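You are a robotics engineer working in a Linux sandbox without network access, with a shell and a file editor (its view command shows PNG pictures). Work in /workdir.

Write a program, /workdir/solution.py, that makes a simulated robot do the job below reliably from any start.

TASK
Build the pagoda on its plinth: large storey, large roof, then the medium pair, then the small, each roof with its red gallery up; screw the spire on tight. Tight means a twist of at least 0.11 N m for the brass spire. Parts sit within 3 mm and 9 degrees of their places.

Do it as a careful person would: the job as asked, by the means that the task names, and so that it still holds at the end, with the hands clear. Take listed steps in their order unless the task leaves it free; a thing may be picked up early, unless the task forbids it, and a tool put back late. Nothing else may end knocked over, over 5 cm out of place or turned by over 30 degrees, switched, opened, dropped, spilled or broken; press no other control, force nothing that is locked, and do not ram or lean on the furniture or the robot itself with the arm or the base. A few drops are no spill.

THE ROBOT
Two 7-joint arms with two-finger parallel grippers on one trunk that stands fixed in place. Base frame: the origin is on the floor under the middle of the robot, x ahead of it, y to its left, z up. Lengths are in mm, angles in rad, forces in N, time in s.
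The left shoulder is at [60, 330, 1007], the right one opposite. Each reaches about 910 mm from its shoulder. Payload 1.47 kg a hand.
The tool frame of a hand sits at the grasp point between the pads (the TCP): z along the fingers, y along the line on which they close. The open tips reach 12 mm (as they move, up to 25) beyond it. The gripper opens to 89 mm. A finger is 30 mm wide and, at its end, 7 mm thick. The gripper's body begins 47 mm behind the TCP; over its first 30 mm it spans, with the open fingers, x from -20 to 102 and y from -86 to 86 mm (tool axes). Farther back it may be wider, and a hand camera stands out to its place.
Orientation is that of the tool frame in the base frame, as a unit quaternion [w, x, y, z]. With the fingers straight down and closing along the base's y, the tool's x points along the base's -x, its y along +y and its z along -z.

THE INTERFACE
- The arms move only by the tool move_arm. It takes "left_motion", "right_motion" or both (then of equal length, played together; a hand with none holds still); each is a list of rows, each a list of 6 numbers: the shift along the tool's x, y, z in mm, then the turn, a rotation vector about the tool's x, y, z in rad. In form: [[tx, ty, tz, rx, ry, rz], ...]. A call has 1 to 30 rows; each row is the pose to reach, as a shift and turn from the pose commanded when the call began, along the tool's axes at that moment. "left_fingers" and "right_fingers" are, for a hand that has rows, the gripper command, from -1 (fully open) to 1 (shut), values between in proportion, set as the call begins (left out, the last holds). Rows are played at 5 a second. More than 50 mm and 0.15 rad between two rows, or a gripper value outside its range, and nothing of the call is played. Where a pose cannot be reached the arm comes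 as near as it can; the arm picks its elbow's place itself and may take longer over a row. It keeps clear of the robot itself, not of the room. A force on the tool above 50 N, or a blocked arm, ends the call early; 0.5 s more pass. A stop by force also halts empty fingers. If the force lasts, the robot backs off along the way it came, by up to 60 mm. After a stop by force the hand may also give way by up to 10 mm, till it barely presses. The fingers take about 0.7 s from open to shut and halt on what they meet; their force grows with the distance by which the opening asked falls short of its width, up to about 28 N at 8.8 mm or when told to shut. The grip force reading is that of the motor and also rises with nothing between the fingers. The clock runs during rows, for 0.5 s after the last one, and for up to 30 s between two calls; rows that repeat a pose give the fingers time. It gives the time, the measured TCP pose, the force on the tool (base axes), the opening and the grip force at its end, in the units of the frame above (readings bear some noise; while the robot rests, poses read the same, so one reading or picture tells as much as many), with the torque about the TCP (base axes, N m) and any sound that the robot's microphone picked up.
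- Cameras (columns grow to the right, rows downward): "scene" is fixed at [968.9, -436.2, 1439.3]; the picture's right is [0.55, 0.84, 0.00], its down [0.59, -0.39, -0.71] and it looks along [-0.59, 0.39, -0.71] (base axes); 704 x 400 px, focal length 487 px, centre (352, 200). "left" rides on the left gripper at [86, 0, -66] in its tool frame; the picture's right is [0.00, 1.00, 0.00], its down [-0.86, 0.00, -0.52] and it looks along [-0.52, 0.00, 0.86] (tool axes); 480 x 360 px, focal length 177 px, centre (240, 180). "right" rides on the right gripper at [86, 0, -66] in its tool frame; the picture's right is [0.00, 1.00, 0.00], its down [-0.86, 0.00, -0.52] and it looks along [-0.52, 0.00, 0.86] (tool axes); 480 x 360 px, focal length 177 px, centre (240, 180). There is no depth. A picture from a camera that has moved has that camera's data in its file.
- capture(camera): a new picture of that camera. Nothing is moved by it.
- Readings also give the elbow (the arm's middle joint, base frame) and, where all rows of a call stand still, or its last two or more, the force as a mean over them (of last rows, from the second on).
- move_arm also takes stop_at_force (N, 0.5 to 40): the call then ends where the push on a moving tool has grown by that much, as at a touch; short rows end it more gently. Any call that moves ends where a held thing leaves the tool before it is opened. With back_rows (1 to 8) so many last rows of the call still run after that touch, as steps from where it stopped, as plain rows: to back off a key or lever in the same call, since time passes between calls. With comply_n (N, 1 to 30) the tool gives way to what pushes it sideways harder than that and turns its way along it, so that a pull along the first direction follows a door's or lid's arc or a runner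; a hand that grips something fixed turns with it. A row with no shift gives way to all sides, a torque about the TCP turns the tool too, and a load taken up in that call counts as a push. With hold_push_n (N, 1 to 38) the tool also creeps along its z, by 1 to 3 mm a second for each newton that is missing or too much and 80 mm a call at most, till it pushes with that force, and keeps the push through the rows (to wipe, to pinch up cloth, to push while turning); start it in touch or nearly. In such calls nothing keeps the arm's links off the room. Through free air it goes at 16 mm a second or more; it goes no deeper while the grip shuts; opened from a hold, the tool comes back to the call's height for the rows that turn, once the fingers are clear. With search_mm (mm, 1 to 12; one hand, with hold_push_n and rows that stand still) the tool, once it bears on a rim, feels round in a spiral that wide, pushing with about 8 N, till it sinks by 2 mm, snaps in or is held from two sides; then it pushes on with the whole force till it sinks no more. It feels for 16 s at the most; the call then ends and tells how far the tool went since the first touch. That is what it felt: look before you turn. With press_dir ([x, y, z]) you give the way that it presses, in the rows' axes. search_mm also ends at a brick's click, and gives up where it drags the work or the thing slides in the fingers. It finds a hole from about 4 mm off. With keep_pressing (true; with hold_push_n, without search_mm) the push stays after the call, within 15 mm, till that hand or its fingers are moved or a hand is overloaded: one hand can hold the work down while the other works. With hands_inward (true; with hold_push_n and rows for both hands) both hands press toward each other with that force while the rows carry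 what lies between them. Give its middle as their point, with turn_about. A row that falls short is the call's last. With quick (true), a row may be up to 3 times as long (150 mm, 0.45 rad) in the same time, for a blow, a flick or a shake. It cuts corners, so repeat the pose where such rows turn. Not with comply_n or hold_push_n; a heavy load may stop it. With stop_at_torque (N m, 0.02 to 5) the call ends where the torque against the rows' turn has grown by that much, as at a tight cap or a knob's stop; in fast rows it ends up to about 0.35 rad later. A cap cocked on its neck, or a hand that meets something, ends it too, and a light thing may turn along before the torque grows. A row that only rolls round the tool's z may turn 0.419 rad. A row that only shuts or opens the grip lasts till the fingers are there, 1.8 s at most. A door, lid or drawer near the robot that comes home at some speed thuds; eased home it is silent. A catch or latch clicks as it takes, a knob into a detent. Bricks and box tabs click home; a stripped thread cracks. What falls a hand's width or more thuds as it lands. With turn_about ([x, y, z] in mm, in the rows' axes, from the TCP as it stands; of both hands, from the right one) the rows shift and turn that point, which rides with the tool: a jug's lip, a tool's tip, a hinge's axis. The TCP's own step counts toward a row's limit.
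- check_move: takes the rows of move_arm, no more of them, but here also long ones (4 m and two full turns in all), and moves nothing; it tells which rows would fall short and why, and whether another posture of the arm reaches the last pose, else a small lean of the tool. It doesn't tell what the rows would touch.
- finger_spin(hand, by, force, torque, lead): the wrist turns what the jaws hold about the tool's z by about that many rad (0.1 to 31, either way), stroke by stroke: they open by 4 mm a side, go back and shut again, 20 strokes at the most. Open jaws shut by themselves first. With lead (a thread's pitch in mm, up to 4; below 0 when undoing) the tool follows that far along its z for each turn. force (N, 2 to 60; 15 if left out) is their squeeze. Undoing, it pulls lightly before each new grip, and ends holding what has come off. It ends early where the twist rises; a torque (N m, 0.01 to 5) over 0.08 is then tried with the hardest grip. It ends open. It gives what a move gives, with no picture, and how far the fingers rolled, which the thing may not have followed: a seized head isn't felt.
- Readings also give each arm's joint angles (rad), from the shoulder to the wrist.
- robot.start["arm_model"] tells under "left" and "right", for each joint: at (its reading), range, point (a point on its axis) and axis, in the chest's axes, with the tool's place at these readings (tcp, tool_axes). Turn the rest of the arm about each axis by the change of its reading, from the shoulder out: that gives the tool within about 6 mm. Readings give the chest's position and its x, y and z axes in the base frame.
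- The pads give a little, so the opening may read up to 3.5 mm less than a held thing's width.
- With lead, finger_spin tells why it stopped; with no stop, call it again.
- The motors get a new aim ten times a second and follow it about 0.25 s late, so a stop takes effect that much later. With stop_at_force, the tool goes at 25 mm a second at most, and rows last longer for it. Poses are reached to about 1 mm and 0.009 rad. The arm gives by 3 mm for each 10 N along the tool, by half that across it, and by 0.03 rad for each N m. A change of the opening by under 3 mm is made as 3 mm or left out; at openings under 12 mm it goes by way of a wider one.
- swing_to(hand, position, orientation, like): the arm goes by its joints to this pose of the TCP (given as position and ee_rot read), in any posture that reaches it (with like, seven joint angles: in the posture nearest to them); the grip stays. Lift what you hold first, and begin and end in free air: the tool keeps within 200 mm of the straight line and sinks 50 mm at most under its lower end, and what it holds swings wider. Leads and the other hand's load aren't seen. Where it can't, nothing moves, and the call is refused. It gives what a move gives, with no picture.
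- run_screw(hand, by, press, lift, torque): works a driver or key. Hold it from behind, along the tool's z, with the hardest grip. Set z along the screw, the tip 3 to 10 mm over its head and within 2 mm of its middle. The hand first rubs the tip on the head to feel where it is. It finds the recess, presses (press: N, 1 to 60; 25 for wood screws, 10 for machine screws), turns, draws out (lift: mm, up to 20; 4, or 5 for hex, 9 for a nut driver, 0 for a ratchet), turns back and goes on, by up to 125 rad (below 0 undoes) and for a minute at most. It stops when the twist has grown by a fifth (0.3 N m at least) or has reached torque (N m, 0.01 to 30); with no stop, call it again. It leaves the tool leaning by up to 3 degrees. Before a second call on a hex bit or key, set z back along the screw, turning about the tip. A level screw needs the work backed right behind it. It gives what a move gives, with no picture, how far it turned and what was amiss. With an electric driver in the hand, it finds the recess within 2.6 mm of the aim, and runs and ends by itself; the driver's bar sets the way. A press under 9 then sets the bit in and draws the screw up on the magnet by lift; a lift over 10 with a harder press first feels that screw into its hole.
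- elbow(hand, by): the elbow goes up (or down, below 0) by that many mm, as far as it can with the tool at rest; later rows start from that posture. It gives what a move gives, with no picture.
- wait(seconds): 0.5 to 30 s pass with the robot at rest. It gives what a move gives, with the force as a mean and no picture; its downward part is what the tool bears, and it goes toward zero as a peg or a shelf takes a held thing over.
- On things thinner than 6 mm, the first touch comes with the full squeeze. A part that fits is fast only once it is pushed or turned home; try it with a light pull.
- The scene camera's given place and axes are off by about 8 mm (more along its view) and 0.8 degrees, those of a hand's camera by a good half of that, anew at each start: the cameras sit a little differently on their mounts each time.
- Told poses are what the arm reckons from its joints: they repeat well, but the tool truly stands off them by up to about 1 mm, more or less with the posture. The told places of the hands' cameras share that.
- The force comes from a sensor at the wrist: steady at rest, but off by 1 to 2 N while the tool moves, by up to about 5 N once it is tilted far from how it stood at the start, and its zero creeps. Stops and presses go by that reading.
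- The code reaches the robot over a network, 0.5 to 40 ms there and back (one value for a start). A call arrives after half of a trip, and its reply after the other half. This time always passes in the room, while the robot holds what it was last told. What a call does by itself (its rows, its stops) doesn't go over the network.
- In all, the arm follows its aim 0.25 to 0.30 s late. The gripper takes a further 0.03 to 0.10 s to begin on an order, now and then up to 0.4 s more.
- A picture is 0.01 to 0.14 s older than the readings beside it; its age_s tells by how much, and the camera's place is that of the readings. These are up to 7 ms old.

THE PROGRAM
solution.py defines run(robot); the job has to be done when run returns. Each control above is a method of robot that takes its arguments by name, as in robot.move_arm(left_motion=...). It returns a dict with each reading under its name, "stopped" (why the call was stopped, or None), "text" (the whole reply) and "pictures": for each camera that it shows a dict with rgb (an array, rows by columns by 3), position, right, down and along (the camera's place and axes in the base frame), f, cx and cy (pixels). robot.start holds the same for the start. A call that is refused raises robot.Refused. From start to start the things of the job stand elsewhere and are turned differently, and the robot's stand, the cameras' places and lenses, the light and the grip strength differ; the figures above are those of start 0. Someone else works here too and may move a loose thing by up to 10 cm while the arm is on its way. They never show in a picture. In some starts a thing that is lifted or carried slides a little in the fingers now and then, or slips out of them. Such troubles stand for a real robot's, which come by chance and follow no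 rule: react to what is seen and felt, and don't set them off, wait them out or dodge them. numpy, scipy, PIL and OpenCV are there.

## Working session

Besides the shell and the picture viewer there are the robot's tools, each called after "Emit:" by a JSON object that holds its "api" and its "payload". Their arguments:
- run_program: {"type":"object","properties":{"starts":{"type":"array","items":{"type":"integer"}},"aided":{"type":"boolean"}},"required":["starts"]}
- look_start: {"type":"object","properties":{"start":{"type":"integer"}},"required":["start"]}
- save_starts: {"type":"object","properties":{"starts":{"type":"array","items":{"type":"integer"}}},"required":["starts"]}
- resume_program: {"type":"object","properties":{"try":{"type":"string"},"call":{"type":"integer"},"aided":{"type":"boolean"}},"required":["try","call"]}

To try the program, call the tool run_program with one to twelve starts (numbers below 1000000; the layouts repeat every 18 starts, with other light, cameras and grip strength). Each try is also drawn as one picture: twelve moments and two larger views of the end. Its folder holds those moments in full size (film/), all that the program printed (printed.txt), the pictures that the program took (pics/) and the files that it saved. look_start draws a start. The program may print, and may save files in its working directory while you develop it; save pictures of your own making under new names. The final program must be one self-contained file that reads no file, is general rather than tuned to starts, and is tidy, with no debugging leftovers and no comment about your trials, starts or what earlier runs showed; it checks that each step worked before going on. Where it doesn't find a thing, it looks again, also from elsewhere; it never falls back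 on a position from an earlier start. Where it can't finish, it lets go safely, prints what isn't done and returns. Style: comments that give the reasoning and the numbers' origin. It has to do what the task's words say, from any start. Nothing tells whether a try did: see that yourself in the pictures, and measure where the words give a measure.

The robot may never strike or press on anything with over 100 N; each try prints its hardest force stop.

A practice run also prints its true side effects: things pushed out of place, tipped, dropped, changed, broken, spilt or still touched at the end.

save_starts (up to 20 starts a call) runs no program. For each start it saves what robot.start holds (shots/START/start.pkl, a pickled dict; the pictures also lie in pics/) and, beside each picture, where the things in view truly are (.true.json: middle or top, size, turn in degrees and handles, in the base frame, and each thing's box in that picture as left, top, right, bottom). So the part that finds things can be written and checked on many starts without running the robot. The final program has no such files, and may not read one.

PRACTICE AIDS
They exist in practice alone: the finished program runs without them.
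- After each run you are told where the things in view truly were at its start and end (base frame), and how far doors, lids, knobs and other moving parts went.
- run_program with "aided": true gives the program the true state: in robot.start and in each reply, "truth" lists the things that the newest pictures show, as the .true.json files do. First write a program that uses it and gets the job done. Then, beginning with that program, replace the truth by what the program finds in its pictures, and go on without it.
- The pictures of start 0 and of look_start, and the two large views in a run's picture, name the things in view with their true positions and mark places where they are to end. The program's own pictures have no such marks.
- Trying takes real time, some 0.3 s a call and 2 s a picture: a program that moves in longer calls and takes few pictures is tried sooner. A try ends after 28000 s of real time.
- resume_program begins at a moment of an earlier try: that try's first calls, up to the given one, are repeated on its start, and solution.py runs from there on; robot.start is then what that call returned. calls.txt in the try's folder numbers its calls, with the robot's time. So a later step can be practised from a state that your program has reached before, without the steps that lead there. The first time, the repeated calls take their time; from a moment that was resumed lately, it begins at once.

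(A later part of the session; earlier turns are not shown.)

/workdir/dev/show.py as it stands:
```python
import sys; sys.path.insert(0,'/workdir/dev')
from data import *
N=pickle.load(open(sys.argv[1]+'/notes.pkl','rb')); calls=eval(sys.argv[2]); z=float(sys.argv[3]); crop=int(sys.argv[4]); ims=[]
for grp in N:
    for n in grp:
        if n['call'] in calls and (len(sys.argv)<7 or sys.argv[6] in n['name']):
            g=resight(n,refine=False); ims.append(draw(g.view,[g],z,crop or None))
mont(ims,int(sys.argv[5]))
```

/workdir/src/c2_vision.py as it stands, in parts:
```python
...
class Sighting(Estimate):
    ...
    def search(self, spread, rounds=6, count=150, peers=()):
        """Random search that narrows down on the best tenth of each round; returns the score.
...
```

Emit:
{"api": "run_program", "payload": {"starts": [19,20,22,24,26,27,31,33,39,41,50,52], "aided": true}}

```text
start 19: the program ran to its end; ended at 562 s after 362 calls; force stops 0; side effects: none; picture: runs/020_start19/film.png
truly, at the start (base frame, mm): pagoda plinth middle [682.0, -41.0, 853.0], turned -89.0 degrees; large pagoda storey middle [566.0, -204.0, 776.0], turned -93.0 degrees; large pagoda roof middle [671.0, 123.0, 772.0], turned -109.0 degrees; medium pagoda storey middle [654.0, 226.0, 774.0], turned 91.0 degrees; medium pagoda roof middle [668.0, -186.0, 772.0], turned -96.0 degrees; small pagoda storey middle [551.0, -277.0, 772.0], turned 83.0 degrees; small pagoda roof middle [560.0, -53.0, 772.0], turned -118.0 degrees; brass spire middle [551.0, 53.0, 769.0], turned 117.0 degrees; cassette middle [790.0, -260.0, 764.0], turned -82.0 degrees
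truly, at the end (base frame, mm): pagoda plinth middle [682.0, -44.0, 853.0], turned -101.0 degrees; large pagoda storey middle [682.0, -44.0, 798.0], turned -101.0 degrees; large pagoda roof middle [681.0, -44.0, 825.0], turned -101.0 degrees; medium pagoda storey middle [681.0, -44.0, 851.0], turned 79.0 degrees; medium pagoda roof middle [681.0, -44.0, 876.0], turned -101.0 degrees; small pagoda storey middle [681.0, -44.0, 900.0], turned 169.0 degrees; small pagoda roof middle [681.0, -44.0, 924.0], turned -101.0 degrees; brass spire middle [682.0, -44.0, 971.0], turned 55.0 degrees; new paperback middle [808.0, 42.0, 782.0], turned -97.0 degrees; paperback book middle [805.0, 40.0, 768.0], turned -84.0 degrees; cassette middle [795.0, -130.0, 764.0], turned -100.0 degrees; recipe card middle [795.0, 210.0, 761.0], turned -86.0 degrees; cassette middle [790.0, -260.0, 764.0], turned -82.0 degrees; disc player play key middle [925.0, -115.0, 801.0], slid to -0.0 (shut 0.0, open 2.0); disc player skip key middle [925.0, -144.0, 801.0], slid to -0.0 (shut 0.0, open 2.0); disc player open catch middle [950.0, -120.0, 807.0], slid to -0.0 (shut 0.0, open 6.0)
truly, parts that move: right bench drawer slides from 0 (shut) to 320 (open) mm: 0 at the start, 0 to 0 on the way, 0 at the end; disc player play key slides from 0 (shut) to 2 (open) mm: -0 at the start, -0 to -0 on the way, -0 at the end; disc player skip key slides from 0 (shut) to 2 (open) mm: -0 at the start, -0 to -0 on the way, -0 at the end; eject key slides from 0 (shut) to 8 (open) mm: -0 at the start, -0 to -0 on the way, -0 at the end; radio rewind key slides from 0 (shut) to 2 (open) mm: -0 at the start, -0 to -0 on the way, -0 at the end; radio volume dial turns from 0 (shut) to 270 (open) degrees: 0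 at the start, 0 to 0 on the way, 0 at the end; disc player open catch slides from 0 (shut) to 6 (open) mm: -0 at the start, -0 to -0 on the way, -0 at the end; radio play key slides from 0 (shut) to 2 (open) mm: -0 at the start, -0 to -0 on the way, -0 at the end
The pagoda is built and its spire is tight.
calls 362 t 562.4 cpu 60 real 800

start 20: the program ran to its end; ended at 624 s after 398 calls; force stops 0; side effects: none; picture: runs/020_start20/film.png
truly, at the start (base frame, mm): pagoda plinth middle [607.0, -115.0, 853.0], turned -172.0 degrees; large pagoda storey middle [585.0, -329.0, 776.0], turned 70.0 degrees; large pagoda roof middle [608.0, 164.0, 772.0], turned -57.0 degrees; medium pagoda storey middle [651.0, 0.0, 774.0], turned 102.0 degrees; medium pagoda roof middle [636.0, -225.0, 772.0], turned -92.0 degrees; small pagoda storey middle [539.0, -248.0, 772.0], turned 5.0 degrees; small pagoda roof middle [495.0, -159.0, 772.0], turned -87.0 degrees; brass spire middle [491.0, 138.0, 769.0], turned 53.0 degrees; recipe card middle [745.0, 160.0, 761.0], turned -86.0 degrees; new paperback middle [758.0, -8.0, 782.0], turned -97.0 degrees; paperback book middle [755.0, -10.0, 768.0], turned -84.0 degrees
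truly, at the end (base frame, mm): pagoda plinth middle [606.0, -117.0, 853.0], turned 178.0 degrees; large pagoda roof middle [606.0, -116.0, 825.0], turned -92.0 degrees; medium pagoda storey middle [606.0, -116.0, 851.0], turned -2.0 degrees; medium pagoda roof middle [606.0, -117.0, 876.0], turned -91.0 degrees; small pagoda roof middle [607.0, -117.0, 924.0], turned -93.0 degrees; brass spire middle [606.0, -117.0, 971.0], turned 41.0 degrees; new paperback middle [758.0, -8.0, 782.0], turned -97.0 degrees; paperback book middle [755.0, -10.0, 768.0], turned -84.0 degrees; cassette middle [745.0, -180.0, 764.0], turned -100.0 degrees; cassette middle [740.0, -310.0, 764.0], turned -82.0 degrees; recipe card middle [745.0, 160.0, 761.0], turned -86.0 degrees; disc player play key middle [875.0, -165.0, 801.0], slid to -0.0 (shut 0.0, open 2.0); disc player skip key middle [875.0, -194.0, 801.0], slid to -0.0 (shut 0.0, open 2.0); disc player open catch middle [900.0, -170.0, 807.0], slid to -0.0 (shut 0.0, open 6.0); rubber stamp middle [900.0, 60.0, 799.0], turned -90.0 degrees; cassette middle [830.0, -305.0, 764.0], turned -95.0 degrees
truly, parts that move: right bench drawer slides from 0 (shut) to 320 (open) mm: 0 at the start, 0 to 0 on the way, 0 at the end; disc player play key slides from 0 (shut) to 2 (open) mm: -0 at the start, -0 to -0 on the way, -0 at the end; disc player skip key slides from 0 (shut) to 2 (open) mm: -0 at the start, -0 to -0 on the way, -0 at the end; eject key slides from 0 (shut) to 8 (open) mm: -0 at the start, -0 to -0 on the way, -0 at the end; radio rewind key slides from 0 (shut) to 2 (open) mm: -0 at the start, -0 to -0 on the way, -0 at the end; radio volume dial turns from 0 (shut) to 270 (open) degrees: 0 at the start, 0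 to 0 on the way, 0 at the end; radio play key slides from 0 (shut) to 2 (open) mm: -0 at the start, -0 to -0 on the way, -0 at the end; cassette tray slides from 0 (shut) to 86 (open) mm: 0.3 at the start, 0.3 to 0.3 on the way, 0.3 at the end
 95  156 TROUBLE a move was stopped in row 5 (left hand): the held thing left the tool; the commanded pose is 
The pagoda is built and its spire is tight.
calls 398 t 623.9 cpu 76 real 863

start 22: the program ran to its end; ended at 570 s after 354 calls; force stops 0; side effects: none; picture: runs/020_start22/film.png
truly, at the start (base frame, mm): pagoda plinth middle [660.0, 0.0, 853.0], turned -87.0 degrees; large pagoda storey middle [669.0, -211.0, 776.0], turned 4.0 degrees; large pagoda roof middle [650.0, 125.0, 772.0], turned -101.0 degrees; medium pagoda storey middle [624.0, 255.0, 774.0], turned -12.0 degrees; medium pagoda roof middle [668.0, -114.0, 772.0], turned 75.0 degrees; small pagoda storey middle [522.0, -156.0, 772.0], turned 96.0 degrees; small pagoda roof middle [533.0, 53.0, 772.0], turned 5.0 degrees; brass spire middle [559.0, 165.0, 769.0], turned -78.0 degrees
truly, at the end (base frame, mm): pagoda plinth middle [662.0, 0.0, 853.0], turned -93.0 degrees; large pagoda roof middle [662.0, 0.0, 825.0], turned -93.0 degrees; medium pagoda roof middle [662.0, 0.0, 876.0], turned -3.0 degrees; small pagoda roof middle [663.0, 0.0, 924.0], turned -2.0 degrees; brass spire middle [662.0, 0.0, 971.0], turned 20.0 degrees; cassette middle [795.0, -80.0, 764.0], turned -100.0 degrees; cassette middle [790.0, -210.0, 764.0], turned -82.0 degrees; new paperback middle [808.0, 92.0, 782.0], turned -97.0 degrees; paperback book middle [805.0, 90.0, 768.0], turned -84.0 degrees; disc player play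 key middle [925.0, -65.0, 801.0], slid to -0.0 (shut 0.0, open 2.0); disc player skip key middle [925.0, -94.0, 801.0], slid to -0.0 (shut 0.0, open 2.0); disc player open catch middle [950.0, -70.0, 807.0], slid to -0.0 (shut 0.0, open 6.0); cassette middle [880.0, -205.0, 764.0], turned -95.0 degrees; eject key middle [821.0, -434.0, 905.0], slid to -0.0 (shut 0.0, open 8.0); disc player lid middle [1029.0, -30.0, 813.0], turned to 0.1 degrees (shut 0.0, open 100.0); disc player middle [1010.0, -30.0, 785.0], turned -90.0 degrees
truly, parts that move: right bench drawer slides from 0 (shut) to 320 (open) mm: 0 at the start, 0 to 0 on the way, 0 at the end; disc player open catch slides from 0 (shut) to 6 (open) mm: -0 at the start, -0 to -0 on the way, -0 at the end; disc player play key slides from 0 (shut) to 2 (open) mm: -0 at the start, -0 to -0 on the way, -0 at the end; disc player skip key slides from 0 (shut) to 2 (open) mm: -0 at the start, -0 to -0 on the way, -0 at the end; cassette tray slides from 0 (shut) to 86 (open) mm: 0.3 at the start, 0.3 to 0.3 on the way, 0.3 at the end; eject key slides from 0 (shut) to 8 (open) mm: -0 at the start, -0 to -0 on the way, -0 at the end; disc player lid turns from 0 (shut) to 100 (open) degrees: 0.1 at the start, 0.1 to 0.1 on the way, 0.1 at the end
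The pagoda is built and its spire is tight.
calls 354 t 570.4 cpu 63 real 818

start 24: the program ran to its end; ended at 515 s after 328 calls; force stops 0; side effects: none; picture: runs/020_start24/film.png
truly, at the start (base frame, mm): pagoda plinth middle [470.0, -55.0, 853.0], turned -90.0 degrees; large pagoda storey middle [428.0, -153.0, 776.0], turned 1.0 degrees; large pagoda roof middle [467.0, 96.0, 772.0], turned -106.0 degrees; medium pagoda storey middle [350.0, 144.0, 774.0], turned -72.0 degrees; medium pagoda roof middle [481.0, -259.0, 772.0], turned -61.0 degrees; small pagoda storey middle [340.0, 50.0, 772.0], turned -86.0 degrees; small pagoda roof middle [343.0, -83.0, 772.0], turned 7.0 degrees; brass spire middle [290.0, 179.0, 768.0], turned -106.0 degrees; new paperback middle [608.0, 42.0, 782.0], turned -97.0 degrees; paperback book middle [605.0, 40.0, 768.0], turned -84.0 degrees; recipe card middle [595.0, 210.0, 761.0], turned -86.0 degrees; cassette middle [590.0, -260.0, 764.0], turned -82.0 degrees; recipe card middle [695.0, 225.0, 761.0], turned -93.0 degrees; cassette middle [595.0, -130.0, 764.0], turned -100.0 degrees; rubber stamp middle [750.0, 110.0, 799.0], turned -90.0 degrees; right bench drawer middle [489.0, 35.0, 645.0], slid to 0.0 (shut 0.0, open 320.0)
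truly, at the end (base frame, mm): pagoda plinth middle [471.0, -54.0, 853.0], turned -92.0 degrees; large pagoda roof middle [471.0, -54.0, 825.0], turned -92.0 degrees; medium pagoda roof middle [471.0, -54.0, 876.0], turned -92.0 degrees; small pagoda roof middle [471.0, -54.0, 924.0], turned -2.0 degrees; brass spire middle [471.0, -54.0, 971.0], turned -25.0 degrees; new paperback middle [608.0, 42.0, 782.0], turned -97.0 degrees; paperback book middle [605.0, 40.0, 768.0], turned -84.0 degrees; cassette middle [595.0, -130.0, 764.0], turned -100.0 degrees; recipe card middle [595.0, 210.0, 761.0], turned -86.0 degrees; right bench drawer middle [489.0, 35.0, 645.0], slid to 0.0 (shut 0.0, open 320.0); disc player play key middle [725.0, -115.0, 801.0], slid to -0.0 (shut 0.0, open 2.0); disc player skip key middle [725.0, -144.0, 801.0], slid to -0.0 (shut 0.0, open 2.0); disc player open catch middle [750.0, -120.0, 807.0], slid to -0.0 (shut 0.0, open 6.0); cassette middle [590.0, -260.0, 764.0], turned -82.0 degrees; rubber stamp middle [750.0, 110.0, 799.0], turned -90.0 degrees; recipe card middle [695.0, 225.0, 761.0], turned -93.0 degrees
truly, parts that move: right bench drawer slides from 0 (shut) to 320 (open) mm: 0 at the start, 0 to 0 on the way, 0 at the end; disc player play key slides from 0 (shut) to 2 (open) mm: -0 at the start, -0 to -0 on the way, -0 at the end; disc player skip key slides from 0 (shut) to 2 (open) mm: -0 at the start, -0 to -0 on the way, -0 at the end; disc player open catch slides from 0 (shut) to 6 (open) mm: -0 at the start, -0 to -0 on the way, -0 at the end; radio power key slides from 0 (shut) to 2 (open) mm: -0 at the start, -0 to -0 on the way, -0 at the end; cassette tray slides from 0 (shut) to 86 (open) mm: 0.3 at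 the start, 0.3 to 0.3 on the way, 0.3 at the end; eject key slides from 0 (shut) to 8 (open) mm: -0 at the start, -0 to -0 on the way, -0 at the end
The pagoda is built and its spire is tight.
calls 328 t 514.8 cpu 56 real 804

start 26: the program ran to its end; ended at 910 s after 551 calls; force stops 0; side effects: none; picture: runs/020_start26/film.png
truly, at the start (base frame, mm): pagoda plinth middle [567.0, -14.0, 853.0], turned -68.0 degrees; large pagoda storey middle [445.0, -134.0, 776.0], turned 82.0 degrees; large pagoda roof middle [556.0, 218.0, 772.0], turned 172.0 degrees; medium pagoda storey middle [442.0, 206.0, 774.0], turned 17.0 degrees; medium pagoda roof middle [580.0, -173.0, 772.0], turned -97.0 degrees; small pagoda storey middle [466.0, -210.0, 772.0], turned 149.0 degrees; small pagoda roof middle [437.0, -1.0, 772.0], turned -92.0 degrees; brass spire middle [459.0, 89.0, 769.0], turned -92.0 degrees; recipe card middle [695.0, 260.0, 761.0], turned -86.0 degrees; new paperback middle [708.0, 92.0, 782.0], turned -97.0 degrees; paperback book middle [705.0, 90.0, 768.0], turned -84.0 degrees
truly, at the end (base frame, mm): pagoda plinth middle [567.0, -12.0, 853.0], turned -119.0 degrees; large pagoda roof middle [568.0, -11.0, 825.0], turned 61.0 degrees; medium pagoda roof middle [567.0, -11.0, 876.0], turned -117.0 degrees; small pagoda storey middle [568.0, -11.0, 900.0], turned 61.0 degrees; small pagoda roof middle [568.0, -11.0, 924.0], turned -119.0 degrees; brass spire middle [567.0, -12.0, 971.0], turned 71.0 degrees; new paperback middle [708.0, 92.0, 782.0], turned -97.0 degrees; paperback book middle [705.0, 90.0, 768.0], turned -84.0 degrees; cassette middle [695.0, -80.0, 764.0], turned -100.0 degrees; disc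 player play key middle [825.0, -65.0, 801.0], slid to -0.0 (shut 0.0, open 2.0); disc player skip key middle [825.0, -94.0, 801.0], slid to -0.0 (shut 0.0, open 2.0); disc player open catch middle [850.0, -70.0, 807.0], slid to -0.0 (shut 0.0, open 6.0); rubber stamp middle [850.0, 160.0, 799.0], turned -90.0 degrees; recipe card middle [695.0, 260.0, 761.0], turned -86.0 degrees; cassette middle [690.0, -210.0, 764.0], turned -82.0 degrees; right bench drawer middle [589.0, 85.0, 645.0], slid to 0.0 (shut 0.0, open 320.0)
truly, parts that move: disc player open catch slides from 0 (shut) to 6 (open) mm: -0 at the start, -0 to -0 on the way, -0 at the end; right bench drawer slides from 0 (shut) to 320 (open) mm: 0 at the start, 0 to 0 on the way, 0 at the end; disc player lid turns from 0 (shut) to 100 (open) degrees: 0.1 at the start, 0.1 to 0.1 on the way, 0.1 at the end; disc player play key slides from 0 (shut) to 2 (open) mm: -0 at the start, -0 to -0 on the way, -0 at the end; disc player skip key slides from 0 (shut) to 2 (open) mm: -0 at the start, -0 to -0 on the way, -0 at the end; eject key slides from 0 (shut) to 8 (open) mm: -0 at the start, -0 to -0 on the way, -0 at the end; radio volume dial turns from 0 (shut) to 270 (open) degrees: 0 at the start, 0 to 0 on the way, 0 at the end; cassette tray slides from 0 (shut) to 86 (open) mm: 0.3 at the start, 0.3 to 0.3 on the way, 0.3 at the end
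 75  125 TROUBLE a move was stopped in row 16 (left hand): the held thing left the tool; the commanded pose is
158  270 TROUBLE a move was stopped in row 5 (left hand): the held thing left the tool; the commanded pose is 
182  324 RELAY
267  464 TROUBLE the small storey does not go onto the post
345  603 TROUBLE a move was stopped in row 10 (left hand): the held thing left the tool; the commanded pose is
485  831 TROUBLE the plinth is not where it should be
The pagoda is built and its spire is tight.
calls 551 t 910.3 cpu 128 real 1178

start 27: the program ran to its end; ended at 611 s after 392 calls; force stops 0; side effects: none; picture: runs/020_start27/film.png
truly, at the start (base frame, mm): pagoda plinth middle [662.0, -100.0, 853.0], turned -118.0 degrees; large pagoda storey middle [552.0, -163.0, 776.0], turned -90.0 degrees; large pagoda roof middle [647.0, 50.0, 772.0], turned -72.0 degrees; medium pagoda storey middle [543.0, 76.0, 774.0], turned 148.0 degrees; medium pagoda roof middle [686.0, -222.0, 772.0], turned 4.0 degrees; small pagoda storey middle [571.0, -275.0, 772.0], turned -42.0 degrees; small pagoda roof middle [543.0, -83.0, 772.0], turned -165.0 degrees; brass spire middle [541.0, 202.0, 769.0], turned -40.0 degrees; cassette middle [790.0, -260.0, 764.0], turned -82.0 degrees; fabric mist bottle middle [710.0, -554.0, 1191.0], turned -100.0 degrees; cassette middle [795.0, -130.0, 764.0], turned -100.0 degrees; eject key middle [821.0, -484.0, 905.0], slid to -0.0 (shut 0.0, open 8.0)
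truly, at the end (base frame, mm): pagoda plinth middle [664.0, -99.0, 853.0], turned -123.0 degrees; large pagoda storey middle [664.0, -99.0, 798.0], turned -34.0 degrees; large pagoda roof middle [664.0, -99.0, 825.0], turned -127.0 degrees; medium pagoda storey middle [664.0, -99.0, 851.0], turned 55.0 degrees; medium pagoda roof middle [665.0, -99.0, 876.0], turned 57.0 degrees; small pagoda storey middle [665.0, -99.0, 900.0], turned -34.0 degrees; small pagoda roof middle [665.0, -99.0, 924.0], turned -123.0 degrees; brass spire middle [664.0, -99.0, 971.0], turned 30.0 degrees; cassette middle [795.0, -130.0, 764.0], turned -100.0 degrees; cassette middle [790.0, -260.0, 764.0], turned -82.0 degrees; new paperback middle [808.0, 42.0, 782.0], turned -97.0 degrees; paperback book middle [805.0, 40.0, 768.0], turned -84.0 degrees; cassette middle [880.0, -255.0, 764.0], turned -95.0 degrees; disc player skip key middle [925.0, -144.0, 801.0], slid to -0.0 (shut 0.0, open 2.0); disc player play key middle [925.0, -115.0, 801.0], slid to -0.0 (shut 0.0, open 2.0); disc player open catch middle [950.0, -120.0, 807.0], slid to -0.0 (shut 0.0, open 6.0)
truly, parts that move: eject key slides from 0 (shut) to 8 (open) mm: -0 at the start, -0 to -0 on the way, -0 at the end; right bench drawer slides from 0 (shut) to 320 (open) mm: 0 at the start, 0 to 0 on the way, 0 at the end; disc player skip key slides from 0 (shut) to 2 (open) mm: -0 at the start, -0 to -0 on the way, -0 at the end; disc player play key slides from 0 (shut) to 2 (open) mm: -0 at the start, -0 to -0 on the way, -0 at the end; disc player open catch slides from 0 (shut) to 6 (open) mm: -0 at the start, -0 to -0 on the way, -0 at the end; disc player lid turns from 0 (shut) to 100 (open) degrees: 0.1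 at the start, 0.1 to 0.1 on the way, 0.1 at the end; radio volume dial turns from 0 (shut) to 270 (open) degrees: 0 at the start, 0 to 0 on the way, 0 at the end; radio rewind key slides from 0 (shut) to 2 (open) mm: -0 at the start, -0 to -0 on the way, -0 at the end
The pagoda is built and its spire is tight.
calls 392 t 610.4 cpu 71 real 836

start 31: the program ran to its end; ended at 586 s after 370 calls; force stops 0; side effects: none; picture: runs/020_start31/film.png
truly, at the start (base frame, mm): pagoda plinth middle [683.0, 66.0, 853.0], turned -180.0 degrees; large pagoda storey middle [576.0, -37.0, 776.0], turned 89.0 degrees; large pagoda roof middle [571.0, 192.0, 772.0], turned 15.0 degrees; medium pagoda storey middle [690.0, 258.0, 774.0], turned 15.0 degrees; medium pagoda roof middle [585.0, -135.0, 772.0], turned -126.0 degrees; small pagoda storey middle [686.0, -36.0, 772.0], turned 160.0 degrees; small pagoda roof middle [566.0, 57.0, 772.0], turned 163.0 degrees; brass spire middle [571.0, 307.0, 769.0], turned 148.0 degrees
truly, at the end (base frame, mm): pagoda plinth middle [686.0, 64.0, 853.0], turned -180.0 degrees; large pagoda roof middle [686.0, 64.0, 825.0], turned 2.0 degrees; medium pagoda roof middle [686.0, 64.0, 876.0], turned -90.0 degrees; small pagoda roof middle [686.0, 64.0, 924.0], turned -178.0 degrees; brass spire middle [686.0, 64.0, 971.0], turned 110.0 degrees; cassette middle [795.0, -30.0, 764.0], turned -100.0 degrees; new paperback middle [808.0, 142.0, 782.0], turned -97.0 degrees; paperback book middle [805.0, 140.0, 768.0], turned -84.0 degrees; cassette middle [790.0, -160.0, 764.0], turned -82.0 degrees; disc player play key middle [925.0, -15.0, 801.0], slid to -0.0 (shut 0.0, open 2.0); disc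 player skip key middle [925.0, -44.0, 801.0], slid to -0.0 (shut 0.0, open 2.0); right bench drawer middle [689.0, 135.0, 645.0], slid to 0.0 (shut 0.0, open 320.0); disc player open catch middle [950.0, -20.0, 807.0], slid to -0.0 (shut 0.0, open 6.0); cassette middle [880.0, -155.0, 764.0], turned -95.0 degrees; recipe card middle [795.0, 310.0, 761.0], turned -86.0 degrees; rubber stamp middle [950.0, 210.0, 799.0], turned -90.0 degrees
truly, parts that move: right bench drawer slides from 0 (shut) to 320 (open) mm: 0 at the start, 0 to 0 on the way, 0 at the end; disc player play key slides from 0 (shut) to 2 (open) mm: -0 at the start, -0 to -0 on the way, -0 at the end; disc player skip key slides from 0 (shut) to 2 (open) mm: -0 at the start, -0 to -0 on the way, -0 at the end; disc player open catch slides from 0 (shut) to 6 (open) mm: -0 at the start, -0 to -0 on the way, -0 at the end; eject key slides from 0 (shut) to 8 (open) mm: -0 at the start, -0 to -0 on the way, -0 at the end; radio rewind key slides from 0 (shut) to 2 (open) mm: -0 at the start, -0 to -0 on the way, -0 at the end; radio volume dial turns from 0 (shut) to 270 (open) degrees: 0 at the start, 0 to 0 on the way, 0 at the end; radio play key slides from 0 (shut) to 2 (open) mm: -0 at the start, -0 to -0 on the way, -0 at the end
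The pagoda is built and its spire is tight.
calls 370 t 585.8 cpu 61 real 841

start 33: the program ran to its end; ended at 504 s after 310 calls; force stops 0; side effects: none; picture: runs/020_start33/film.png
truly, at the start (base frame, mm): pagoda plinth middle [535.0, 64.0, 853.0], turned -96.0 degrees; large pagoda storey middle [563.0, -168.0, 776.0], turned 51.0 degrees; large pagoda roof middle [561.0, 227.0, 772.0], turned -58.0 degrees; medium pagoda storey middle [436.0, -36.0, 774.0], turned 10.0 degrees; medium pagoda roof middle [530.0, -50.0, 772.0], turned -96.0 degrees; small pagoda storey middle [452.0, -190.0, 772.0], turned 175.0 degrees; small pagoda roof middle [425.0, 137.0, 772.0], turned -178.0 degrees; brass spire middle [403.0, 363.0, 769.0], turned 128.0 degrees; cassette middle [690.0, -160.0, 764.0], turned -82.0 degrees; cassette middle [695.0, -30.0, 764.0], turned -100.0 degrees; recipe card middle [695.0, 310.0, 761.0], turned -86.0 degrees; cassette middle [780.0, -155.0, 764.0], turned -95.0 degrees; new paperback middle [708.0, 142.0, 782.0], turned -97.0 degrees; paperback book middle [705.0, 140.0, 768.0], turned -84.0 degrees
truly, at the end (base frame, mm): pagoda plinth middle [536.0, 64.0, 853.0], turned -97.0 degrees; large pagoda roof middle [536.0, 64.0, 825.0], turned -97.0 degrees; medium pagoda roof middle [536.0, 64.0, 876.0], turned 173.0 degrees; small pagoda roof middle [536.0, 64.0, 924.0], turned 173.0 degrees; brass spire middle [536.0, 64.0, 971.0], turned 13.0 degrees; new paperback middle [708.0, 142.0, 782.0], turned -97.0 degrees; paperback book middle [705.0, 140.0, 768.0], turned -84.0 degrees; cassette middle [695.0, -30.0, 764.0], turned -100.0 degrees; recipe card middle [695.0, 310.0, 761.0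], turned -86.0 degrees; right bench drawer middle [589.0, 135.0, 645.0], slid to 0.0 (shut 0.0, open 320.0); rubber stamp middle [850.0, 210.0, 799.0], turned -90.0 degrees; recipe card middle [795.0, 325.0, 761.0], turned -93.0 degrees; cassette middle [690.0, -160.0, 764.0], turned -82.0 degrees; disc player middle [910.0, 20.0, 785.0], turned -90.0 degrees; disc player lid middle [929.0, 20.0, 813.0], turned to 0.1 degrees (shut 0.0, open 100.0)
truly, parts that move: disc player open catch slides from 0 (shut) to 6 (open) mm: -0 at the start, -0 to -0 on the way, -0 at the end; right bench drawer slides from 0 (shut) to 320 (open) mm: 0 at the start, 0 to 0 on the way, 0 at the end; disc player play key slides from 0 (shut) to 2 (open) mm: -0 at the start, -0 to -0 on the way, -0 at the end; disc player skip key slides from 0 (shut) to 2 (open) mm: -0 at the start, -0 to -0 on the way, -0 at the end; disc player lid turns from 0 (shut) to 100 (open) degrees: 0.1 at the start, 0.1 to 0.1 on the way, 0.1 at the end; eject key slides from 0 (shut) to 8 (open) mm: -0 at the start, -0 to -0 on the way, -0 at the end; radio rewind key slides from 0 (shut) to 2 (open) mm: -0 at the start, -0 to -0 on the way, -0 at the end; radio volume dial turns from 0 (shut) to 270 (open) degrees: 0 at the start, 0 to 0 on the way, 0 at the end
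The pagoda is built and its spire is tight.
calls 310 t 504.3 cpu 56 real 754

start 39: the program ran to its end; ended at 554 s after 394 calls; force stops 0; side effects: none; picture: runs/020_start39/film.png
truly, at the start (base frame, mm): pagoda plinth middle [582.0, -12.0, 853.0], turned -95.0 degrees; large pagoda storey middle [460.0, -108.0, 776.0], turned -98.0 degrees; large pagoda roof middle [543.0, 121.0, 772.0], turned 21.0 degrees; medium pagoda storey middle [486.0, 229.0, 774.0], turned -91.0 degrees; medium pagoda roof middle [562.0, -178.0, 772.0], turned 103.0 degrees; small pagoda storey middle [437.0, -197.0, 772.0], turned -30.0 degrees; small pagoda roof middle [471.0, -6.0, 772.0], turned -92.0 degrees; brass spire middle [558.0, 236.0, 769.0], turned -148.0 degrees; recipe card middle [695.0, 260.0, 761.0], turned -86.0 degrees; new paperback middle [708.0, 92.0, 782.0], turned -97.0 degrees; paperback book middle [705.0, 90.0, 768.0], turned -84.0 degrees; right bench drawer middle [589.0, 85.0, 645.0], slid to 0.0 (shut 0.0, open 320.0); recipe card middle [795.0, 275.0, 761.0], turned -93.0 degrees
truly, at the end (base frame, mm): pagoda plinth middle [583.0, -10.0, 853.0], turned -128.0 degrees; large pagoda roof middle [583.0, -10.0, 825.0], turned -36.0 degrees; medium pagoda roof middle [583.0, -10.0, 876.0], turned 53.0 degrees; small pagoda roof middle [583.0, -10.0, 924.0], turned -127.0 degrees; brass spire middle [583.0, -10.0, 971.0], turned 47.0 degrees; cassette middle [695.0, -80.0, 764.0], turned -100.0 degrees; new paperback middle [708.0, 92.0, 782.0], turned -97.0 degrees; paperback book middle [705.0, 90.0, 768.0], turned -84.0 degrees; cassette middle [690.0, -210.0, 764.0], turned -82.0 degrees; recipe card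 middle [695.0, 260.0, 761.0], turned -86.0 degrees
truly, parts that move: right bench drawer slides from 0 (shut) to 320 (open) mm: 0 at the start, 0 to 0 on the way, 0 at the end; disc player open catch slides from 0 (shut) to 6 (open) mm: -0 at the start, -0 to -0 on the way, -0 at the end; disc player lid turns from 0 (shut) to 100 (open) degrees: 0.1 at the start, 0.1 to 0.1 on the way, 0.1 at the end; disc player play key slides from 0 (shut) to 2 (open) mm: -0 at the start, -0 to -0 on the way, -0 at the end; disc player skip key slides from 0 (shut) to 2 (open) mm: -0 at the start, -0 to -0 on the way, -0 at the end; eject key slides from 0 (shut) to 8 (open) mm: -0 at the start, -0 to -0 on the way, -0 at the end; cassette tray slides from 0 (shut) to 86 (open) mm: 0.3 at the start, 0.3 to 0.3 on the way, 0.3 at the end; radio play key slides from 0 (shut) to 2 (open) mm: -0 at the start, -0 to -0 on the way, -0 at the end
157  253 TROUBLE a move was stopped in row 3 (left hand): the force on the tool changed by as much as was aske
The pagoda is built and its spire is tight.
calls 394 t 553.5 cpu 59 real 829

start 41: the program ran to its end; ended at 542 s after 349 calls; force stops 0; side effects: none; picture: runs/020_start41/film.png
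truly, at the start (base frame, mm): pagoda plinth middle [578.0, 150.0, 853.0], turned 2.0 degrees; large pagoda storey middle [556.0, 42.0, 776.0], turned -41.0 degrees; large pagoda roof middle [453.0, 185.0, 772.0], turned -169.0 degrees; medium pagoda storey middle [592.0, 275.0, 774.0], turned -158.0 degrees; medium pagoda roof middle [576.0, -76.0, 772.0], turned -179.0 degrees; small pagoda storey middle [462.0, 87.0, 772.0], turned -2.0 degrees; small pagoda roof middle [544.0, 374.0, 772.0], turned 174.0 degrees; brass spire middle [391.0, 309.0, 769.0], turned -155.0 degrees; fabric mist bottle middle [610.0, -404.0, 1191.0], turned -100.0 degrees; cassette middle [690.0, -110.0, 764.0], turned -82.0 degrees
truly, at the end (base frame, mm): pagoda plinth middle [579.0, 152.0, 853.0], turned 1.0 degrees; large pagoda roof middle [579.0, 152.0, 825.0], turned -178.0 degrees; medium pagoda roof middle [579.0, 152.0, 876.0], turned -178.0 degrees; small pagoda roof middle [579.0, 152.0, 924.0], turned -179.0 degrees; brass spire middle [579.0, 152.0, 971.0], turned 130.0 degrees; new paperback middle [708.0, 192.0, 782.0], turned -97.0 degrees; paperback book middle [705.0, 190.0, 768.0], turned -84.0 degrees; cassette middle [695.0, 20.0, 764.0], turned -100.0 degrees; recipe card middle [695.0, 360.0, 761.0], turned -86.0 degrees; right bench drawer middle [589.0, 185.0, 645.0], slid to 0.0 (shut 0.0, open 320.0); fabric mist bottle middle [610.0, -404.0, 1191.0], turned -100.0 degrees; disc player play key middle [825.0, 35.0, 801.0], slid to -0.0 (shut 0.0, open 2.0); cassette middle [690.0, -110.0, 764.0], turned -82.0 degrees; rubber stamp middle [850.0, 260.0, 799.0], turned -90.0 degrees; recipe card middle [795.0, 375.0, 761.0], turned -93.0 degrees
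truly, parts that move: disc player play key slides from 0 (shut) to 2 (open) mm: -0 at the start, -0 to -0 on the way, -0 at the end; right bench drawer slides from 0 (shut) to 320 (open) mm: 0 at the start, 0 to 0 on the way, 0 at the end; disc player open catch slides from 0 (shut) to 6 (open) mm: -0 at the start, -0 to -0 on the way, -0 at the end; disc player skip key slides from 0 (shut) to 2 (open) mm: -0 at the start, -0 to -0 on the way, -0 at the end; eject key slides from 0 (shut) to 8 (open) mm: -0 at the start, -0 to -0 on the way, -0 at the end; radio volume dial turns from 0 (shut) to 270 (open) degrees: 0 at the start, 0 to 0 on the way, 0 at the end; disc player lid turns from 0 (shut) to 100 (open) degrees: 0.1 at the start, 0.1 to 0.1 on the way, 0.1 at the end
167  279 TROUBLE a move was stopped in row 12 (left hand): the held thing left the tool; the commanded pose is
The pagoda is built and its spire is tight.
calls 349 t 542.1 cpu 74 real 811

start 50: the program ran to its end; ended at 871 s after 496 calls; force stops 0; side effects: none; picture: runs/020_start50/film.png
truly, at the start (base frame, mm): pagoda plinth middle [623.0, 217.0, 853.0], turned -90.0 degrees; large pagoda storey middle [501.0, 182.0, 776.0], turned 2.0 degrees; large pagoda roof middle [614.0, 376.0, 772.0], turned 173.0 degrees; medium pagoda storey middle [526.0, 261.0, 774.0], turned 145.0 degrees; medium pagoda roof middle [617.0, -38.0, 772.0], turned -114.0 degrees; small pagoda storey middle [569.0, 109.0, 772.0], turned 18.0 degrees; small pagoda roof middle [577.0, -143.0, 772.0], turned -86.0 degrees; brass spire middle [444.0, 306.0, 769.0], turned -32.0 degrees; fabric mist bottle middle [660.0, -404.0, 1191.0], turned -100.0 degrees; cassette middle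 [740.0, -110.0, 764.0], turned -82.0 degrees; eject key middle [771.0, -334.0, 905.0], slid to -0.0 (shut 0.0, open 8.0); cassette middle [745.0, 20.0, 764.0], turned -100.0 degrees
truly, at the end (base frame, mm): pagoda plinth middle [622.0, 216.0, 853.0], turned -90.0 degrees; large pagoda roof middle [623.0, 216.0, 825.0], turned 180.0 degrees; medium pagoda roof middle [623.0, 216.0, 876.0], turned -90.0 degrees; small pagoda storey middle [622.0, 216.0, 900.0], turned 0.0 degrees; small pagoda roof middle [622.0, 216.0, 924.0], turned -90.0 degrees; brass spire middle [622.0, 216.0, 971.0], turned 41.0 degrees; new paperback middle [758.0, 192.0, 782.0], turned -97.0 degrees; paperback book middle [755.0, 190.0, 768.0], turned -84.0 degrees; cassette middle [745.0, 20.0, 764.0], turned -100.0 degrees; disc player play key middle [875.0, 35.0, 801.0], slid to -0.0 (shut 0.0, open 2.0); recipe card middle [745.0, 360.0, 761.0], turned -86.0 degrees; disc player skip key middle [875.0, 6.0, 801.0], slid to -0.0 (shut 0.0, open 2.0); disc player open catch middle [900.0, 30.0, 807.0], slid to -0.0 (shut 0.0, open 6.0); rubber stamp middle [900.0, 260.0, 799.0], turned -90.0 degrees; right bench drawer middle [639.0, 185.0, 645.0], slid to 0.0 (shut 0.0, open 320.0); cassette middle [740.0, -110.0, 764.0], turned -82.0 degrees
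truly, parts that move: eject key slides from 0 (shut) to 8 (open) mm: -0 at the start, -0 to -0 on the way, -0 at the end; right bench drawer slides from 0 (shut) to 320 (open) mm: 0 at the start, 0 to 0 on the way, 0 at the end; disc player play key slides from 0 (shut) to 2 (open) mm: -0 at the start, -0 to -0 on the way, -0 at the end; disc player skip key slides from 0 (shut) to 2 (open) mm: -0 at the start, -0 to -0 on the way, -0 at the end; disc player open catch slides from 0 (shut) to 6 (open) mm: -0 at the start, -0 to -0 on the way, -0 at the end; disc player lid turns from 0 (shut) to 100 (open) degrees: 0.1 at the start, 0.1 to 0.1 on the way, 0.1 at the end; cassette tray slides from 0 (shut) to 86 (open) mm: 0.3 at the start, 0.3 to 0.3 on the way, 0.3 at the end
145  237 TROUBLE a move was stopped in row 7 (left hand): the held thing left the tool; the commanded pose is 
171  291 TROUBLE the small roof is not where it should be
237  417 TROUBLE the plinth is not where it should be
270  486 TROUBLE the plinth is not where it should be
304  550 TROUBLE the plinth is not where it should be
337  621 TROUBLE the plinth is not where it should be
The pagoda is built and its spire is tight.
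calls 496 t 871.0 cpu 163 real 1104

start 52: the program ran to its end; ended at 542 s after 328 calls; force stops 0; side effects: none; picture: runs/020_start52/film.png
truly, at the start (base frame, mm): pagoda plinth middle [559.0, 119.0, 853.0], turned -85.0 degrees; large pagoda storey middle [445.0, -2.0, 776.0], turned 31.0 degrees; large pagoda roof middle [517.0, 237.0, 772.0], turned -2.0 degrees; medium pagoda storey middle [586.0, 402.0, 774.0], turned -164.0 degrees; medium pagoda roof middle [535.0, -107.0, 772.0], turned -81.0 degrees; small pagoda storey middle [438.0, -128.0, 772.0], turned -90.0 degrees; small pagoda roof middle [448.0, 107.0, 772.0], turned -41.0 degrees; brass spire middle [592.0, -1.0, 769.0], turned -176.0 degrees; eject key middle [721.0, -334.0, 905.0], slid to -0.0 (shut 0.0, open 8.0); cassette middle [690.0, -110.0, 764.0], turned -82.0 degrees
truly, at the end (base frame, mm): pagoda plinth middle [562.0, 118.0, 853.0], turned -89.0 degrees; large pagoda roof middle [561.0, 118.0, 825.0], turned 2.0 degrees; medium pagoda roof middle [561.0, 118.0, 876.0], turned -89.0 degrees; small pagoda roof middle [561.0, 118.0, 924.0], turned -90.0 degrees; brass spire middle [562.0, 118.0, 971.0], turned 137.0 degrees; cassette middle [695.0, 20.0, 764.0], turned -100.0 degrees; new paperback middle [708.0, 192.0, 782.0], turned -97.0 degrees; paperback book middle [705.0, 190.0, 768.0], turned -84.0 degrees; cassette middle [690.0, -110.0, 764.0], turned -82.0 degrees; rubber stamp middle [850.0, 260.0, 799.0], turned -90.0 degrees; disc player middle [910.0, 70.0, 785.0], turned -90.0 degrees; right bench drawer middle [589.0, 185.0, 645.0], slid to 0.0 (shut 0.0, open 320.0); recipe card middle [695.0, 360.0, 761.0], turned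 -86.0 degrees; recipe card middle [795.0, 375.0, 761.0], turned -93.0 degrees
truly, parts that move: eject key slides from 0 (shut) to 8 (open) mm: -0 at the start, -0 to -0 on the way, -0 at the end; right bench drawer slides from 0 (shut) to 320 (open) mm: 0 at the start, 0 to 0 on the way, 0 at the end; disc player open catch slides from 0 (shut) to 6 (open) mm: -0 at the start, -0 to -0 on the way, -0 at the end; disc player play key slides from 0 (shut) to 2 (open) mm: -0 at the start, -0 to -0 on the way, -0 at the end; disc player skip key slides from 0 (shut) to 2 (open) mm: -0 at the start, -0 to -0 on the way, -0 at the end; disc player lid turns from 0 (shut) to 100 (open) degrees: 0.1 at the start, 0.1 to 0.1 on the way, 0.1 at the end; radio volume dial turns from 0 (shut) to 270 (open) degrees: 0 at the start, 0 to 0 on the way, 0 at the end; cassette tray slides from 0 (shut) to 86 (open) mm: 0.3 at the start, 0.3 to 0.3 on the way, 0.3 at the end
 93  157 TROUBLE the medium roof is not where it should be
The pagoda is built and its spire is tight.
calls 328 t 542.2 cpu 68 real 801
```

```bash
cd /workdir && cp -r src dev/src_020; awk '$1>=228 && $1<=375' runs/020_start50/log.txt | grep -v 'find\|on post\|plan ' | cut -c1-170 | sed 's/np.float64//g' | head -44
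```

```text
231  401   saw spire [0.64] res [0.45] moved [-1.2  0.6 -1.4] [-0.   0.  -0.1] err [-1.2  0.8  0.8]
231  401   poor plinth [0.0, (0.56)]
231  401   give up 25.6 68 198
237  417 TROUBLE the plinth is not where it should be
248  433   saw plinth [0.66 0.61 0.65 0.61] res [0.25 0.33 0.29 0.31] moved [-0.2 -1.   0.1] [-0.1 -0.1 -0.3] err [-0.4 -0.2 -0.4]
248  433   poor spire [(0.62), (0.69), 0.0, (0.77)]
248  433   saw spire [0.62 0.69 0.77] res [0.31 0.28 0.16] moved [ 0.  -0.  -0.6] [-0.2 -0.9 -0.5] err [-1.2  0.2 -0.6]
248  433   fallen True [443. 305. 768.] [171.  89.  99.] [28.91 27.56 26.3  22.14 14.38 13.83 13.63 12.28  5.91  5.38  4.17  3.76  3.35  3.3   2.    1.7 ]
253  455   saw spire [0.66] res [0.32] moved [ 1.2  0.1 -0.5] [ 0.  -0.  -0.8] err [-0.4  0.5 -0.3]
255  456   saw spire [0.7] res [0.31] moved [-0.5 -0.6  0.4] [-0.  -0.   0.3] err [-0.7 -0.2  0.6]
257  460   grip 26.0 27.5
264  470   saw spire [0.64] res [0.37] moved [-0.9  0.5  0.1] [ 0.   0.  -0.1] err [-0.8 -0.3 -0.4]
264  470   poor plinth [0.0, 0.0]
264  470   give up 26.0 66 199
270  486 TROUBLE the plinth is not where it should be
282  501   saw plinth [0.61 0.6  0.62 0.61] res [0.28 0.35 0.39 0.33] moved [-0.   0.8  0.5] [ 0.1 -0.2  0.2] err [-0.5  0.3 -0. ]
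282  501   poor spire [0.0, (0.6), (0.55), (0.73)]
282  501   saw spire [0.6  0.55 0.73] res [0.47 0.4  0.15] moved [ 0.1 -0.3  1. ] [-0.7 -1.8 -0.7] err [-0.6  0.3  0.9]
282  501   fallen True [443. 304. 770.] [170.  88.  99.] [21.87 21.72 21.64 21.3  21.   18.64 11.05 10.26  9.57  7.58  2.91  1.98 -1.59 -5.71 -6.33 -6.81]
287  518   saw spire [0.66] res [0.27] moved [ 0.3 -0.1 -0.3] [ 0.  -0.  -0.5] err [-0.6  0.4 -0.2]
289  520   saw spire [0.76] res [0.21] moved [-0.1 -0.4  0.3] [ 0.  -0.   0.1] err [-0.7 -0.1  0.5]
291  523   grip 26.0 28.1
298  534   saw spire [0.68] res [0.26] moved [-0.5  0.5 -0.6] [-0.   0.  -0.1] err [-1.9  1.   0.1]
298  534   poor plinth [0.0, (0.56)]
298  534   give up 26.0 67 198
304  550 TROUBLE the plinth is not where it should be
315  566   saw plinth [0.68 0.59 0.65 0.63] res [0.2  0.32 0.24 0.32] moved [ 0.  -0.6  0.2] [-0.1 -0.1 -0.2] err [-0.4 -0.1 -0.3]
315  566   poor spire [(0.59), (0.6), 0.0, (0.75)]
315  566   saw spire [0.59 0.6  0.75] res [0.24 0.37 0.15] moved [ 0.4 -0.3  0.2] [ 1.3 -0.8 -0.6] err [-0.8 -0.5 -0.5]
315  566   fallen True [443. 303. 768.] [169.  90. 101.] [27.4  27.01 25.85 24.58 14.34 14.32 12.27 10.81  3.99  3.56  3.39  1.65  0.43 -1.13 -4.73 -6.36]
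320  589   saw spire [0.66] res [0.24] moved [ 1.1  0.3 -0.4] [ 0.  -0.  -1.1] err [-0.3  0.  -0.3]
322  591   saw spire [0.67] res [0.3] moved [-0.5 -0.2  0.3] [-0.   0.   0.7] err [-0.4 -0.5  0.5]
324  594   grip 26.0 27.9
331  605   saw spire [0.64] res [0.35] moved [-0.4  0.7  0. ] [ 0.  0. -0.] err [-1.2 -0.2  0.1]
331  605   poor plinth [0.0, (0.56)]
331  605   give up 26.0 66 198
337  621 TROUBLE the plinth is not where it should be
349  635   saw plinth [0.62 0.66 0.66 0.61] res [0.21 0.3  0.26 0.32] moved [-0.1  0.3  0.3] [ 0.  -0.1 -0.1] err [-0.5  0.  -0.2]
349  635   saw spire [0.56 0.51 0.56 0.71] res [0.34 0.27 0.35 0.15] moved [-0.6  0.   0.7] [-0.5 -1.5  0.4] err [-0.8  0.1  0.7]
349  635   fallen True [443. 303. 770.] [170.  89.  99.] [23.81 23.72 23.69 23.65 23.47 23.46 23.36 22.93  7.22  7.01  6.18  3.66  3.02  2.6  -2.86 -3.44]
353  652   saw spire [0.67] res [0.28] moved [ 0.8 -0.9 -0.3] [ 0.  -0.  -0.9] err [-0.5 -0.5 -0.2]
355  654   saw spire [0.69] res [0.27] moved [-0.3 -0.1  0.5] [-0.  -0.   0.1] err [-0.8 -0.6  0.6]
357  657   grip 26.0 28.3
364  667   saw spire [0.64] res [0.36] moved [-0.5  0.4 -0.5] [-0.   0.1 -0.2] err [-0.9  0.   0.6]
```

```bash
cd /workdir && for r in 26 39; do awk '/True$/{f=1} f' runs/020_start$r/log.txt | sed 's/np.float64//g; s/res .*TRUE/TRUE/' | grep -v 'plan \|on post\|> move' | cut -c1-220 | head -34; echo; done
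```

```text
524  887   stroke 2.92 [ 0.89  0.29 -0.4  -0.04] True
527  890   saw plinth [0.61] TRUE yaw -119.0 spire 90.0 [567.0, -12.0, 971.0]
531  894     grip 26.0 [-0.21 -0.37  0.01] [ 0.12 -0.47  0.04] [ 0.17 -0.33  0.05]
538  899   saw plinth [0.63] TRUE yaw -119.0 spire 74.0 [567.0, -12.0, 971.0]
545  904   saw plinth [0.62] TRUE yaw -119.0 spire 72.0 [567.0, -12.0, 971.0]
547  906   tighten 24.7 [ 0.    0.05  0.09  0.1   0.11  0.13  0.15  0.11  0.11  0.09  0.06  0.03 -0.03  0.11  0.17] 
   push [0.42 0.48 0.37 0.46 1.32 1.26 0.61 0.51 0.16 0.26 0.21 0.15 0.28 0.55 0.68 0.6  0.64] fz -0.30171839202185335
551  910   saw plinth [0.63 0.55] TRUE yaw -119.0 spire 71.0 [567.0, -12.0, 971.0]

337  502   stroke 2.04 [-0.08  0.09  0.2  -0.06] True
340  505   saw plinth [0.53] TRUE yaw -94.0 spire 103.0 [583.0, -12.0, 971.0]
343  508     grip 26.0 [-0.11  0.53 -0.  ] [0.25 0.17 0.06]
350  513   saw plinth [0.51] TRUE yaw -94.0 spire 93.0 [583.0, -12.0, 971.0]
357  518   saw plinth [0.51] TRUE yaw -95.0 spire 88.0 [583.0, -11.0, 971.0]
364  524   saw plinth [0.52] TRUE yaw -105.0 spire 75.0 [583.0, -10.0, 971.0]
364  524   tighten 24.8 [ 0.    0.05  0.07  0.1   0.1   0.06  0.03  0.02 -0.05  0.07  0.12  0.13  0.07  0.05  0.12 -0.    0.12 -0.01  0.05] 
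   push [0.54 0.3  0.42 0.65 0.5  0.32 0.16 0.5  0.42 0.33 0.57 0.33 1.46 1.61 2.23 1.78 2.05 1.99 2.06 2.27] fz -0.4989871701221533
367  526   saw plinth [0.5] TRUE yaw -105.0 spire 75.0 [584.0, -11.0, 971.0]
376  536     grip 24.8 [ 0.41  1.02 -0.01] [-0.48  0.8   0.03] [-0.82 -1.15 -0.  ] [ 0.76 -0.86  0.05] [0.64 1.01 0.03] [-0.62  0.27  0.02] [ 0.28 -0.88  0.05] [0.7  0.92 0.07]
383  540   saw plinth [0.55] TRUE yaw -127.0 spire 51.0 [583.0, -10.0, 971.0]
383  540   tighten 24.8 [0.   0.14 0.11 0.1  0.11 0.1  0.08] 
   push [1.1  0.93 1.41 1.15 1.19 0.68 0.92 1.16 0.21 0.42 0.74 0.22 0.33 0.53] fz -0.2989027492030662
386  543   saw plinth [0.47] TRUE yaw -128.0 spire 51.0 [583.0, -10.0, 971.0]
388  546     grip 24.8 [ 0.3  -0.02  0.03]
390  548   tighten 24.8 [0.   0.24 0.2 ] 
   push [0.3  0.29 0.12] fz -0.3014721879570918
394  554   saw plinth [0.7  0.65] TRUE yaw -128.0 spire 47.0 [583.0, -10.0, 971.0]
```

```bash
cd /workdir && grep 'saw plinth' runs/020_start26/log.txt | awk '{print}' | python3 -c "
import sys,re
for l in sys.stdin:
    m=re.search(r'moved \[(.*?)\] \[(.*?)\]',l); a=[float(x) for x in m.group(1).split()]; b=[float(x) for x in m.group(2).split()]
    if abs(b[2])>2 or max(map(abs,a))>3: print(l[:170].rstrip())
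"; awk '$1>=238 && $1<=280 || $1>=462 && $1<=500' runs/020_start26/log.txt | sed 's/np.float64//g; s/res .*moved/moved/' | grep -v 'find\|plan ' | cut -c1-190;  python3 dev/show.py runs/020_start50 "[231,264,364]" 1 0 3 plinth
```

```text
485  831   saw plinth [0.62] res [1.18] moved [-1.9  0.4 -0.7] [ 0.1  0.1 35.5] err [-1.4  0.6 -1.2] TRUE yaw -119.0 spire -86.0 [567.0, -12.0, 971.0]
497  848   saw plinth [0.63 0.64 0.67 0.56] res [0.35 0.3  0.28 0.37] moved [ 2.  -0.3  0.1] [-0.   0.1  2.4] err [ 0.7  0.4 -0.4] TRUE yaw -119.0 spire -86.0 [567.0, -12
238  419    lower 157 -> 167.5 [-0.5  0.3  0.8]
240  421    lower 157 -> 167.8 [-0.5 -0.4  0.5]
242  424    lower 157 -> 167.1 [-1.1  0.6  0.3]
244  427    lower 157 -> 167.1 [-0.8  0.3  0.3]
250  432   saw small storey [0.85] moved [-0.1  0.2  0.3] [-0. -0. -0.] err [-0.7  1.2  0.8]
250  432   saw small storey [0.85] moved [-0.1  0.2  0.3] [-0. -0. -0.] err [-0.7  1.2  0.8]
250  432   saw plinth [0.66 0.64] moved [0.  0.  0.3] [0.1 0.  0.3] err [-0.4  0.2 -0.2]
253  439    lower 157 -> 167.7 [-0.9  1.3  1. ]
255  441    lower 157 -> 168.8 [-1.   0.8  0.9]
257  444    lower 157 -> 167.1 [-0.5 -0.2  0.8]
259  447    lower 157 -> 167.8 [-0.8  0.5  0.5]
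261  450   give up 35.9 0 207
267  464 TROUBLE the small storey does not go onto the post
279  479   saw plinth [0.66 0.59 0.63 0.64] moved [ 0.1 -0.9 -0.1] [ 0.1 -0.  -1.4] err [-0.4 -0.6 -0.6]
279  479   on post? small storey 0.53/0.9 [ 2.  4. -3.] n 0.21/0.9 [  4.  13. -14.] n 0.61/1.0 [-5.  6.  0.] n 0.28/1.0 [ 9. -6.  0.] n
279  479   saw small storey [0.67 0.63 0.75 0.61] moved [0.7 0.7 0.8] [-1.1  0.2  0.7] err [-0.7 -0.2  0.7]
279  479   fallen True [ 476. -102.  779.] [179.  89.  90.] [29.99 29.94 29.76 29.74 29.73 29.61 24.51 19.53  6.79  6.41  5.84  4.32  2.74  2.16  0.76 -0.64]
466  799     grip 24.7 [ 0.   -1.5   0.01] [-0.5  -1.29  0.01] [-0.22 -0.33  0.01]
467  803   stroke 3.3 [-0.96 -1.55  0.3  -0.01] False
470  807   saw plinth [0.62] moved [ 0.2 -0.3 -0.1] [ 0.1 -0.1 -0.1] err [ 0.1  0.1 -0.6] TRUE yaw -67.0 spire 101.0 [567.0, -12.0, 972.0]
474  813     grip 24.7 [0.56 1.34 0.01] [0.65 0.84 0.03] [ 0.34 -0.03  0.01]
475  816   stroke 1.78 [ 1.46 -0.01  0.    0.03] False
481  823     grip 24.7 [-0.2   1.25 -0.  ] [-0.48  1.19  0.03] [0.14 0.54 0.02] [-0.08 -0.05  0.02]
482  827   stroke 3.43 [ 0.38 -0.67  0.4   0.01] False
485  831   saw plinth [0.62] moved [-1.9  0.4 -0.7] [ 0.1  0.1 35.5] err [-1.4  0.6 -1.2] TRUE yaw -119.0 spire -86.0 [567.0, -12.0, 971.0]
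485  831 TROUBLE the plinth is not where it should be
497  848   saw plinth [0.63 0.64 0.67 0.56] moved [ 2.  -0.3  0.1] [-0.   0.1  2.4] err [ 0.7  0.4 -0.4] TRUE yaw -119.0 spire -86.0 [567.0, -12.0, 971.0]
497  848   on post? spire 0.67/0.7 [ 0.  0. -6.] Y 0.49/0.8 [-2.  1. -1.] Y 0.62/0.7 [ 2.  0. -8.] Y 0.60/0.7 [-3.  1. -7.] Y
497  848   state 497
```

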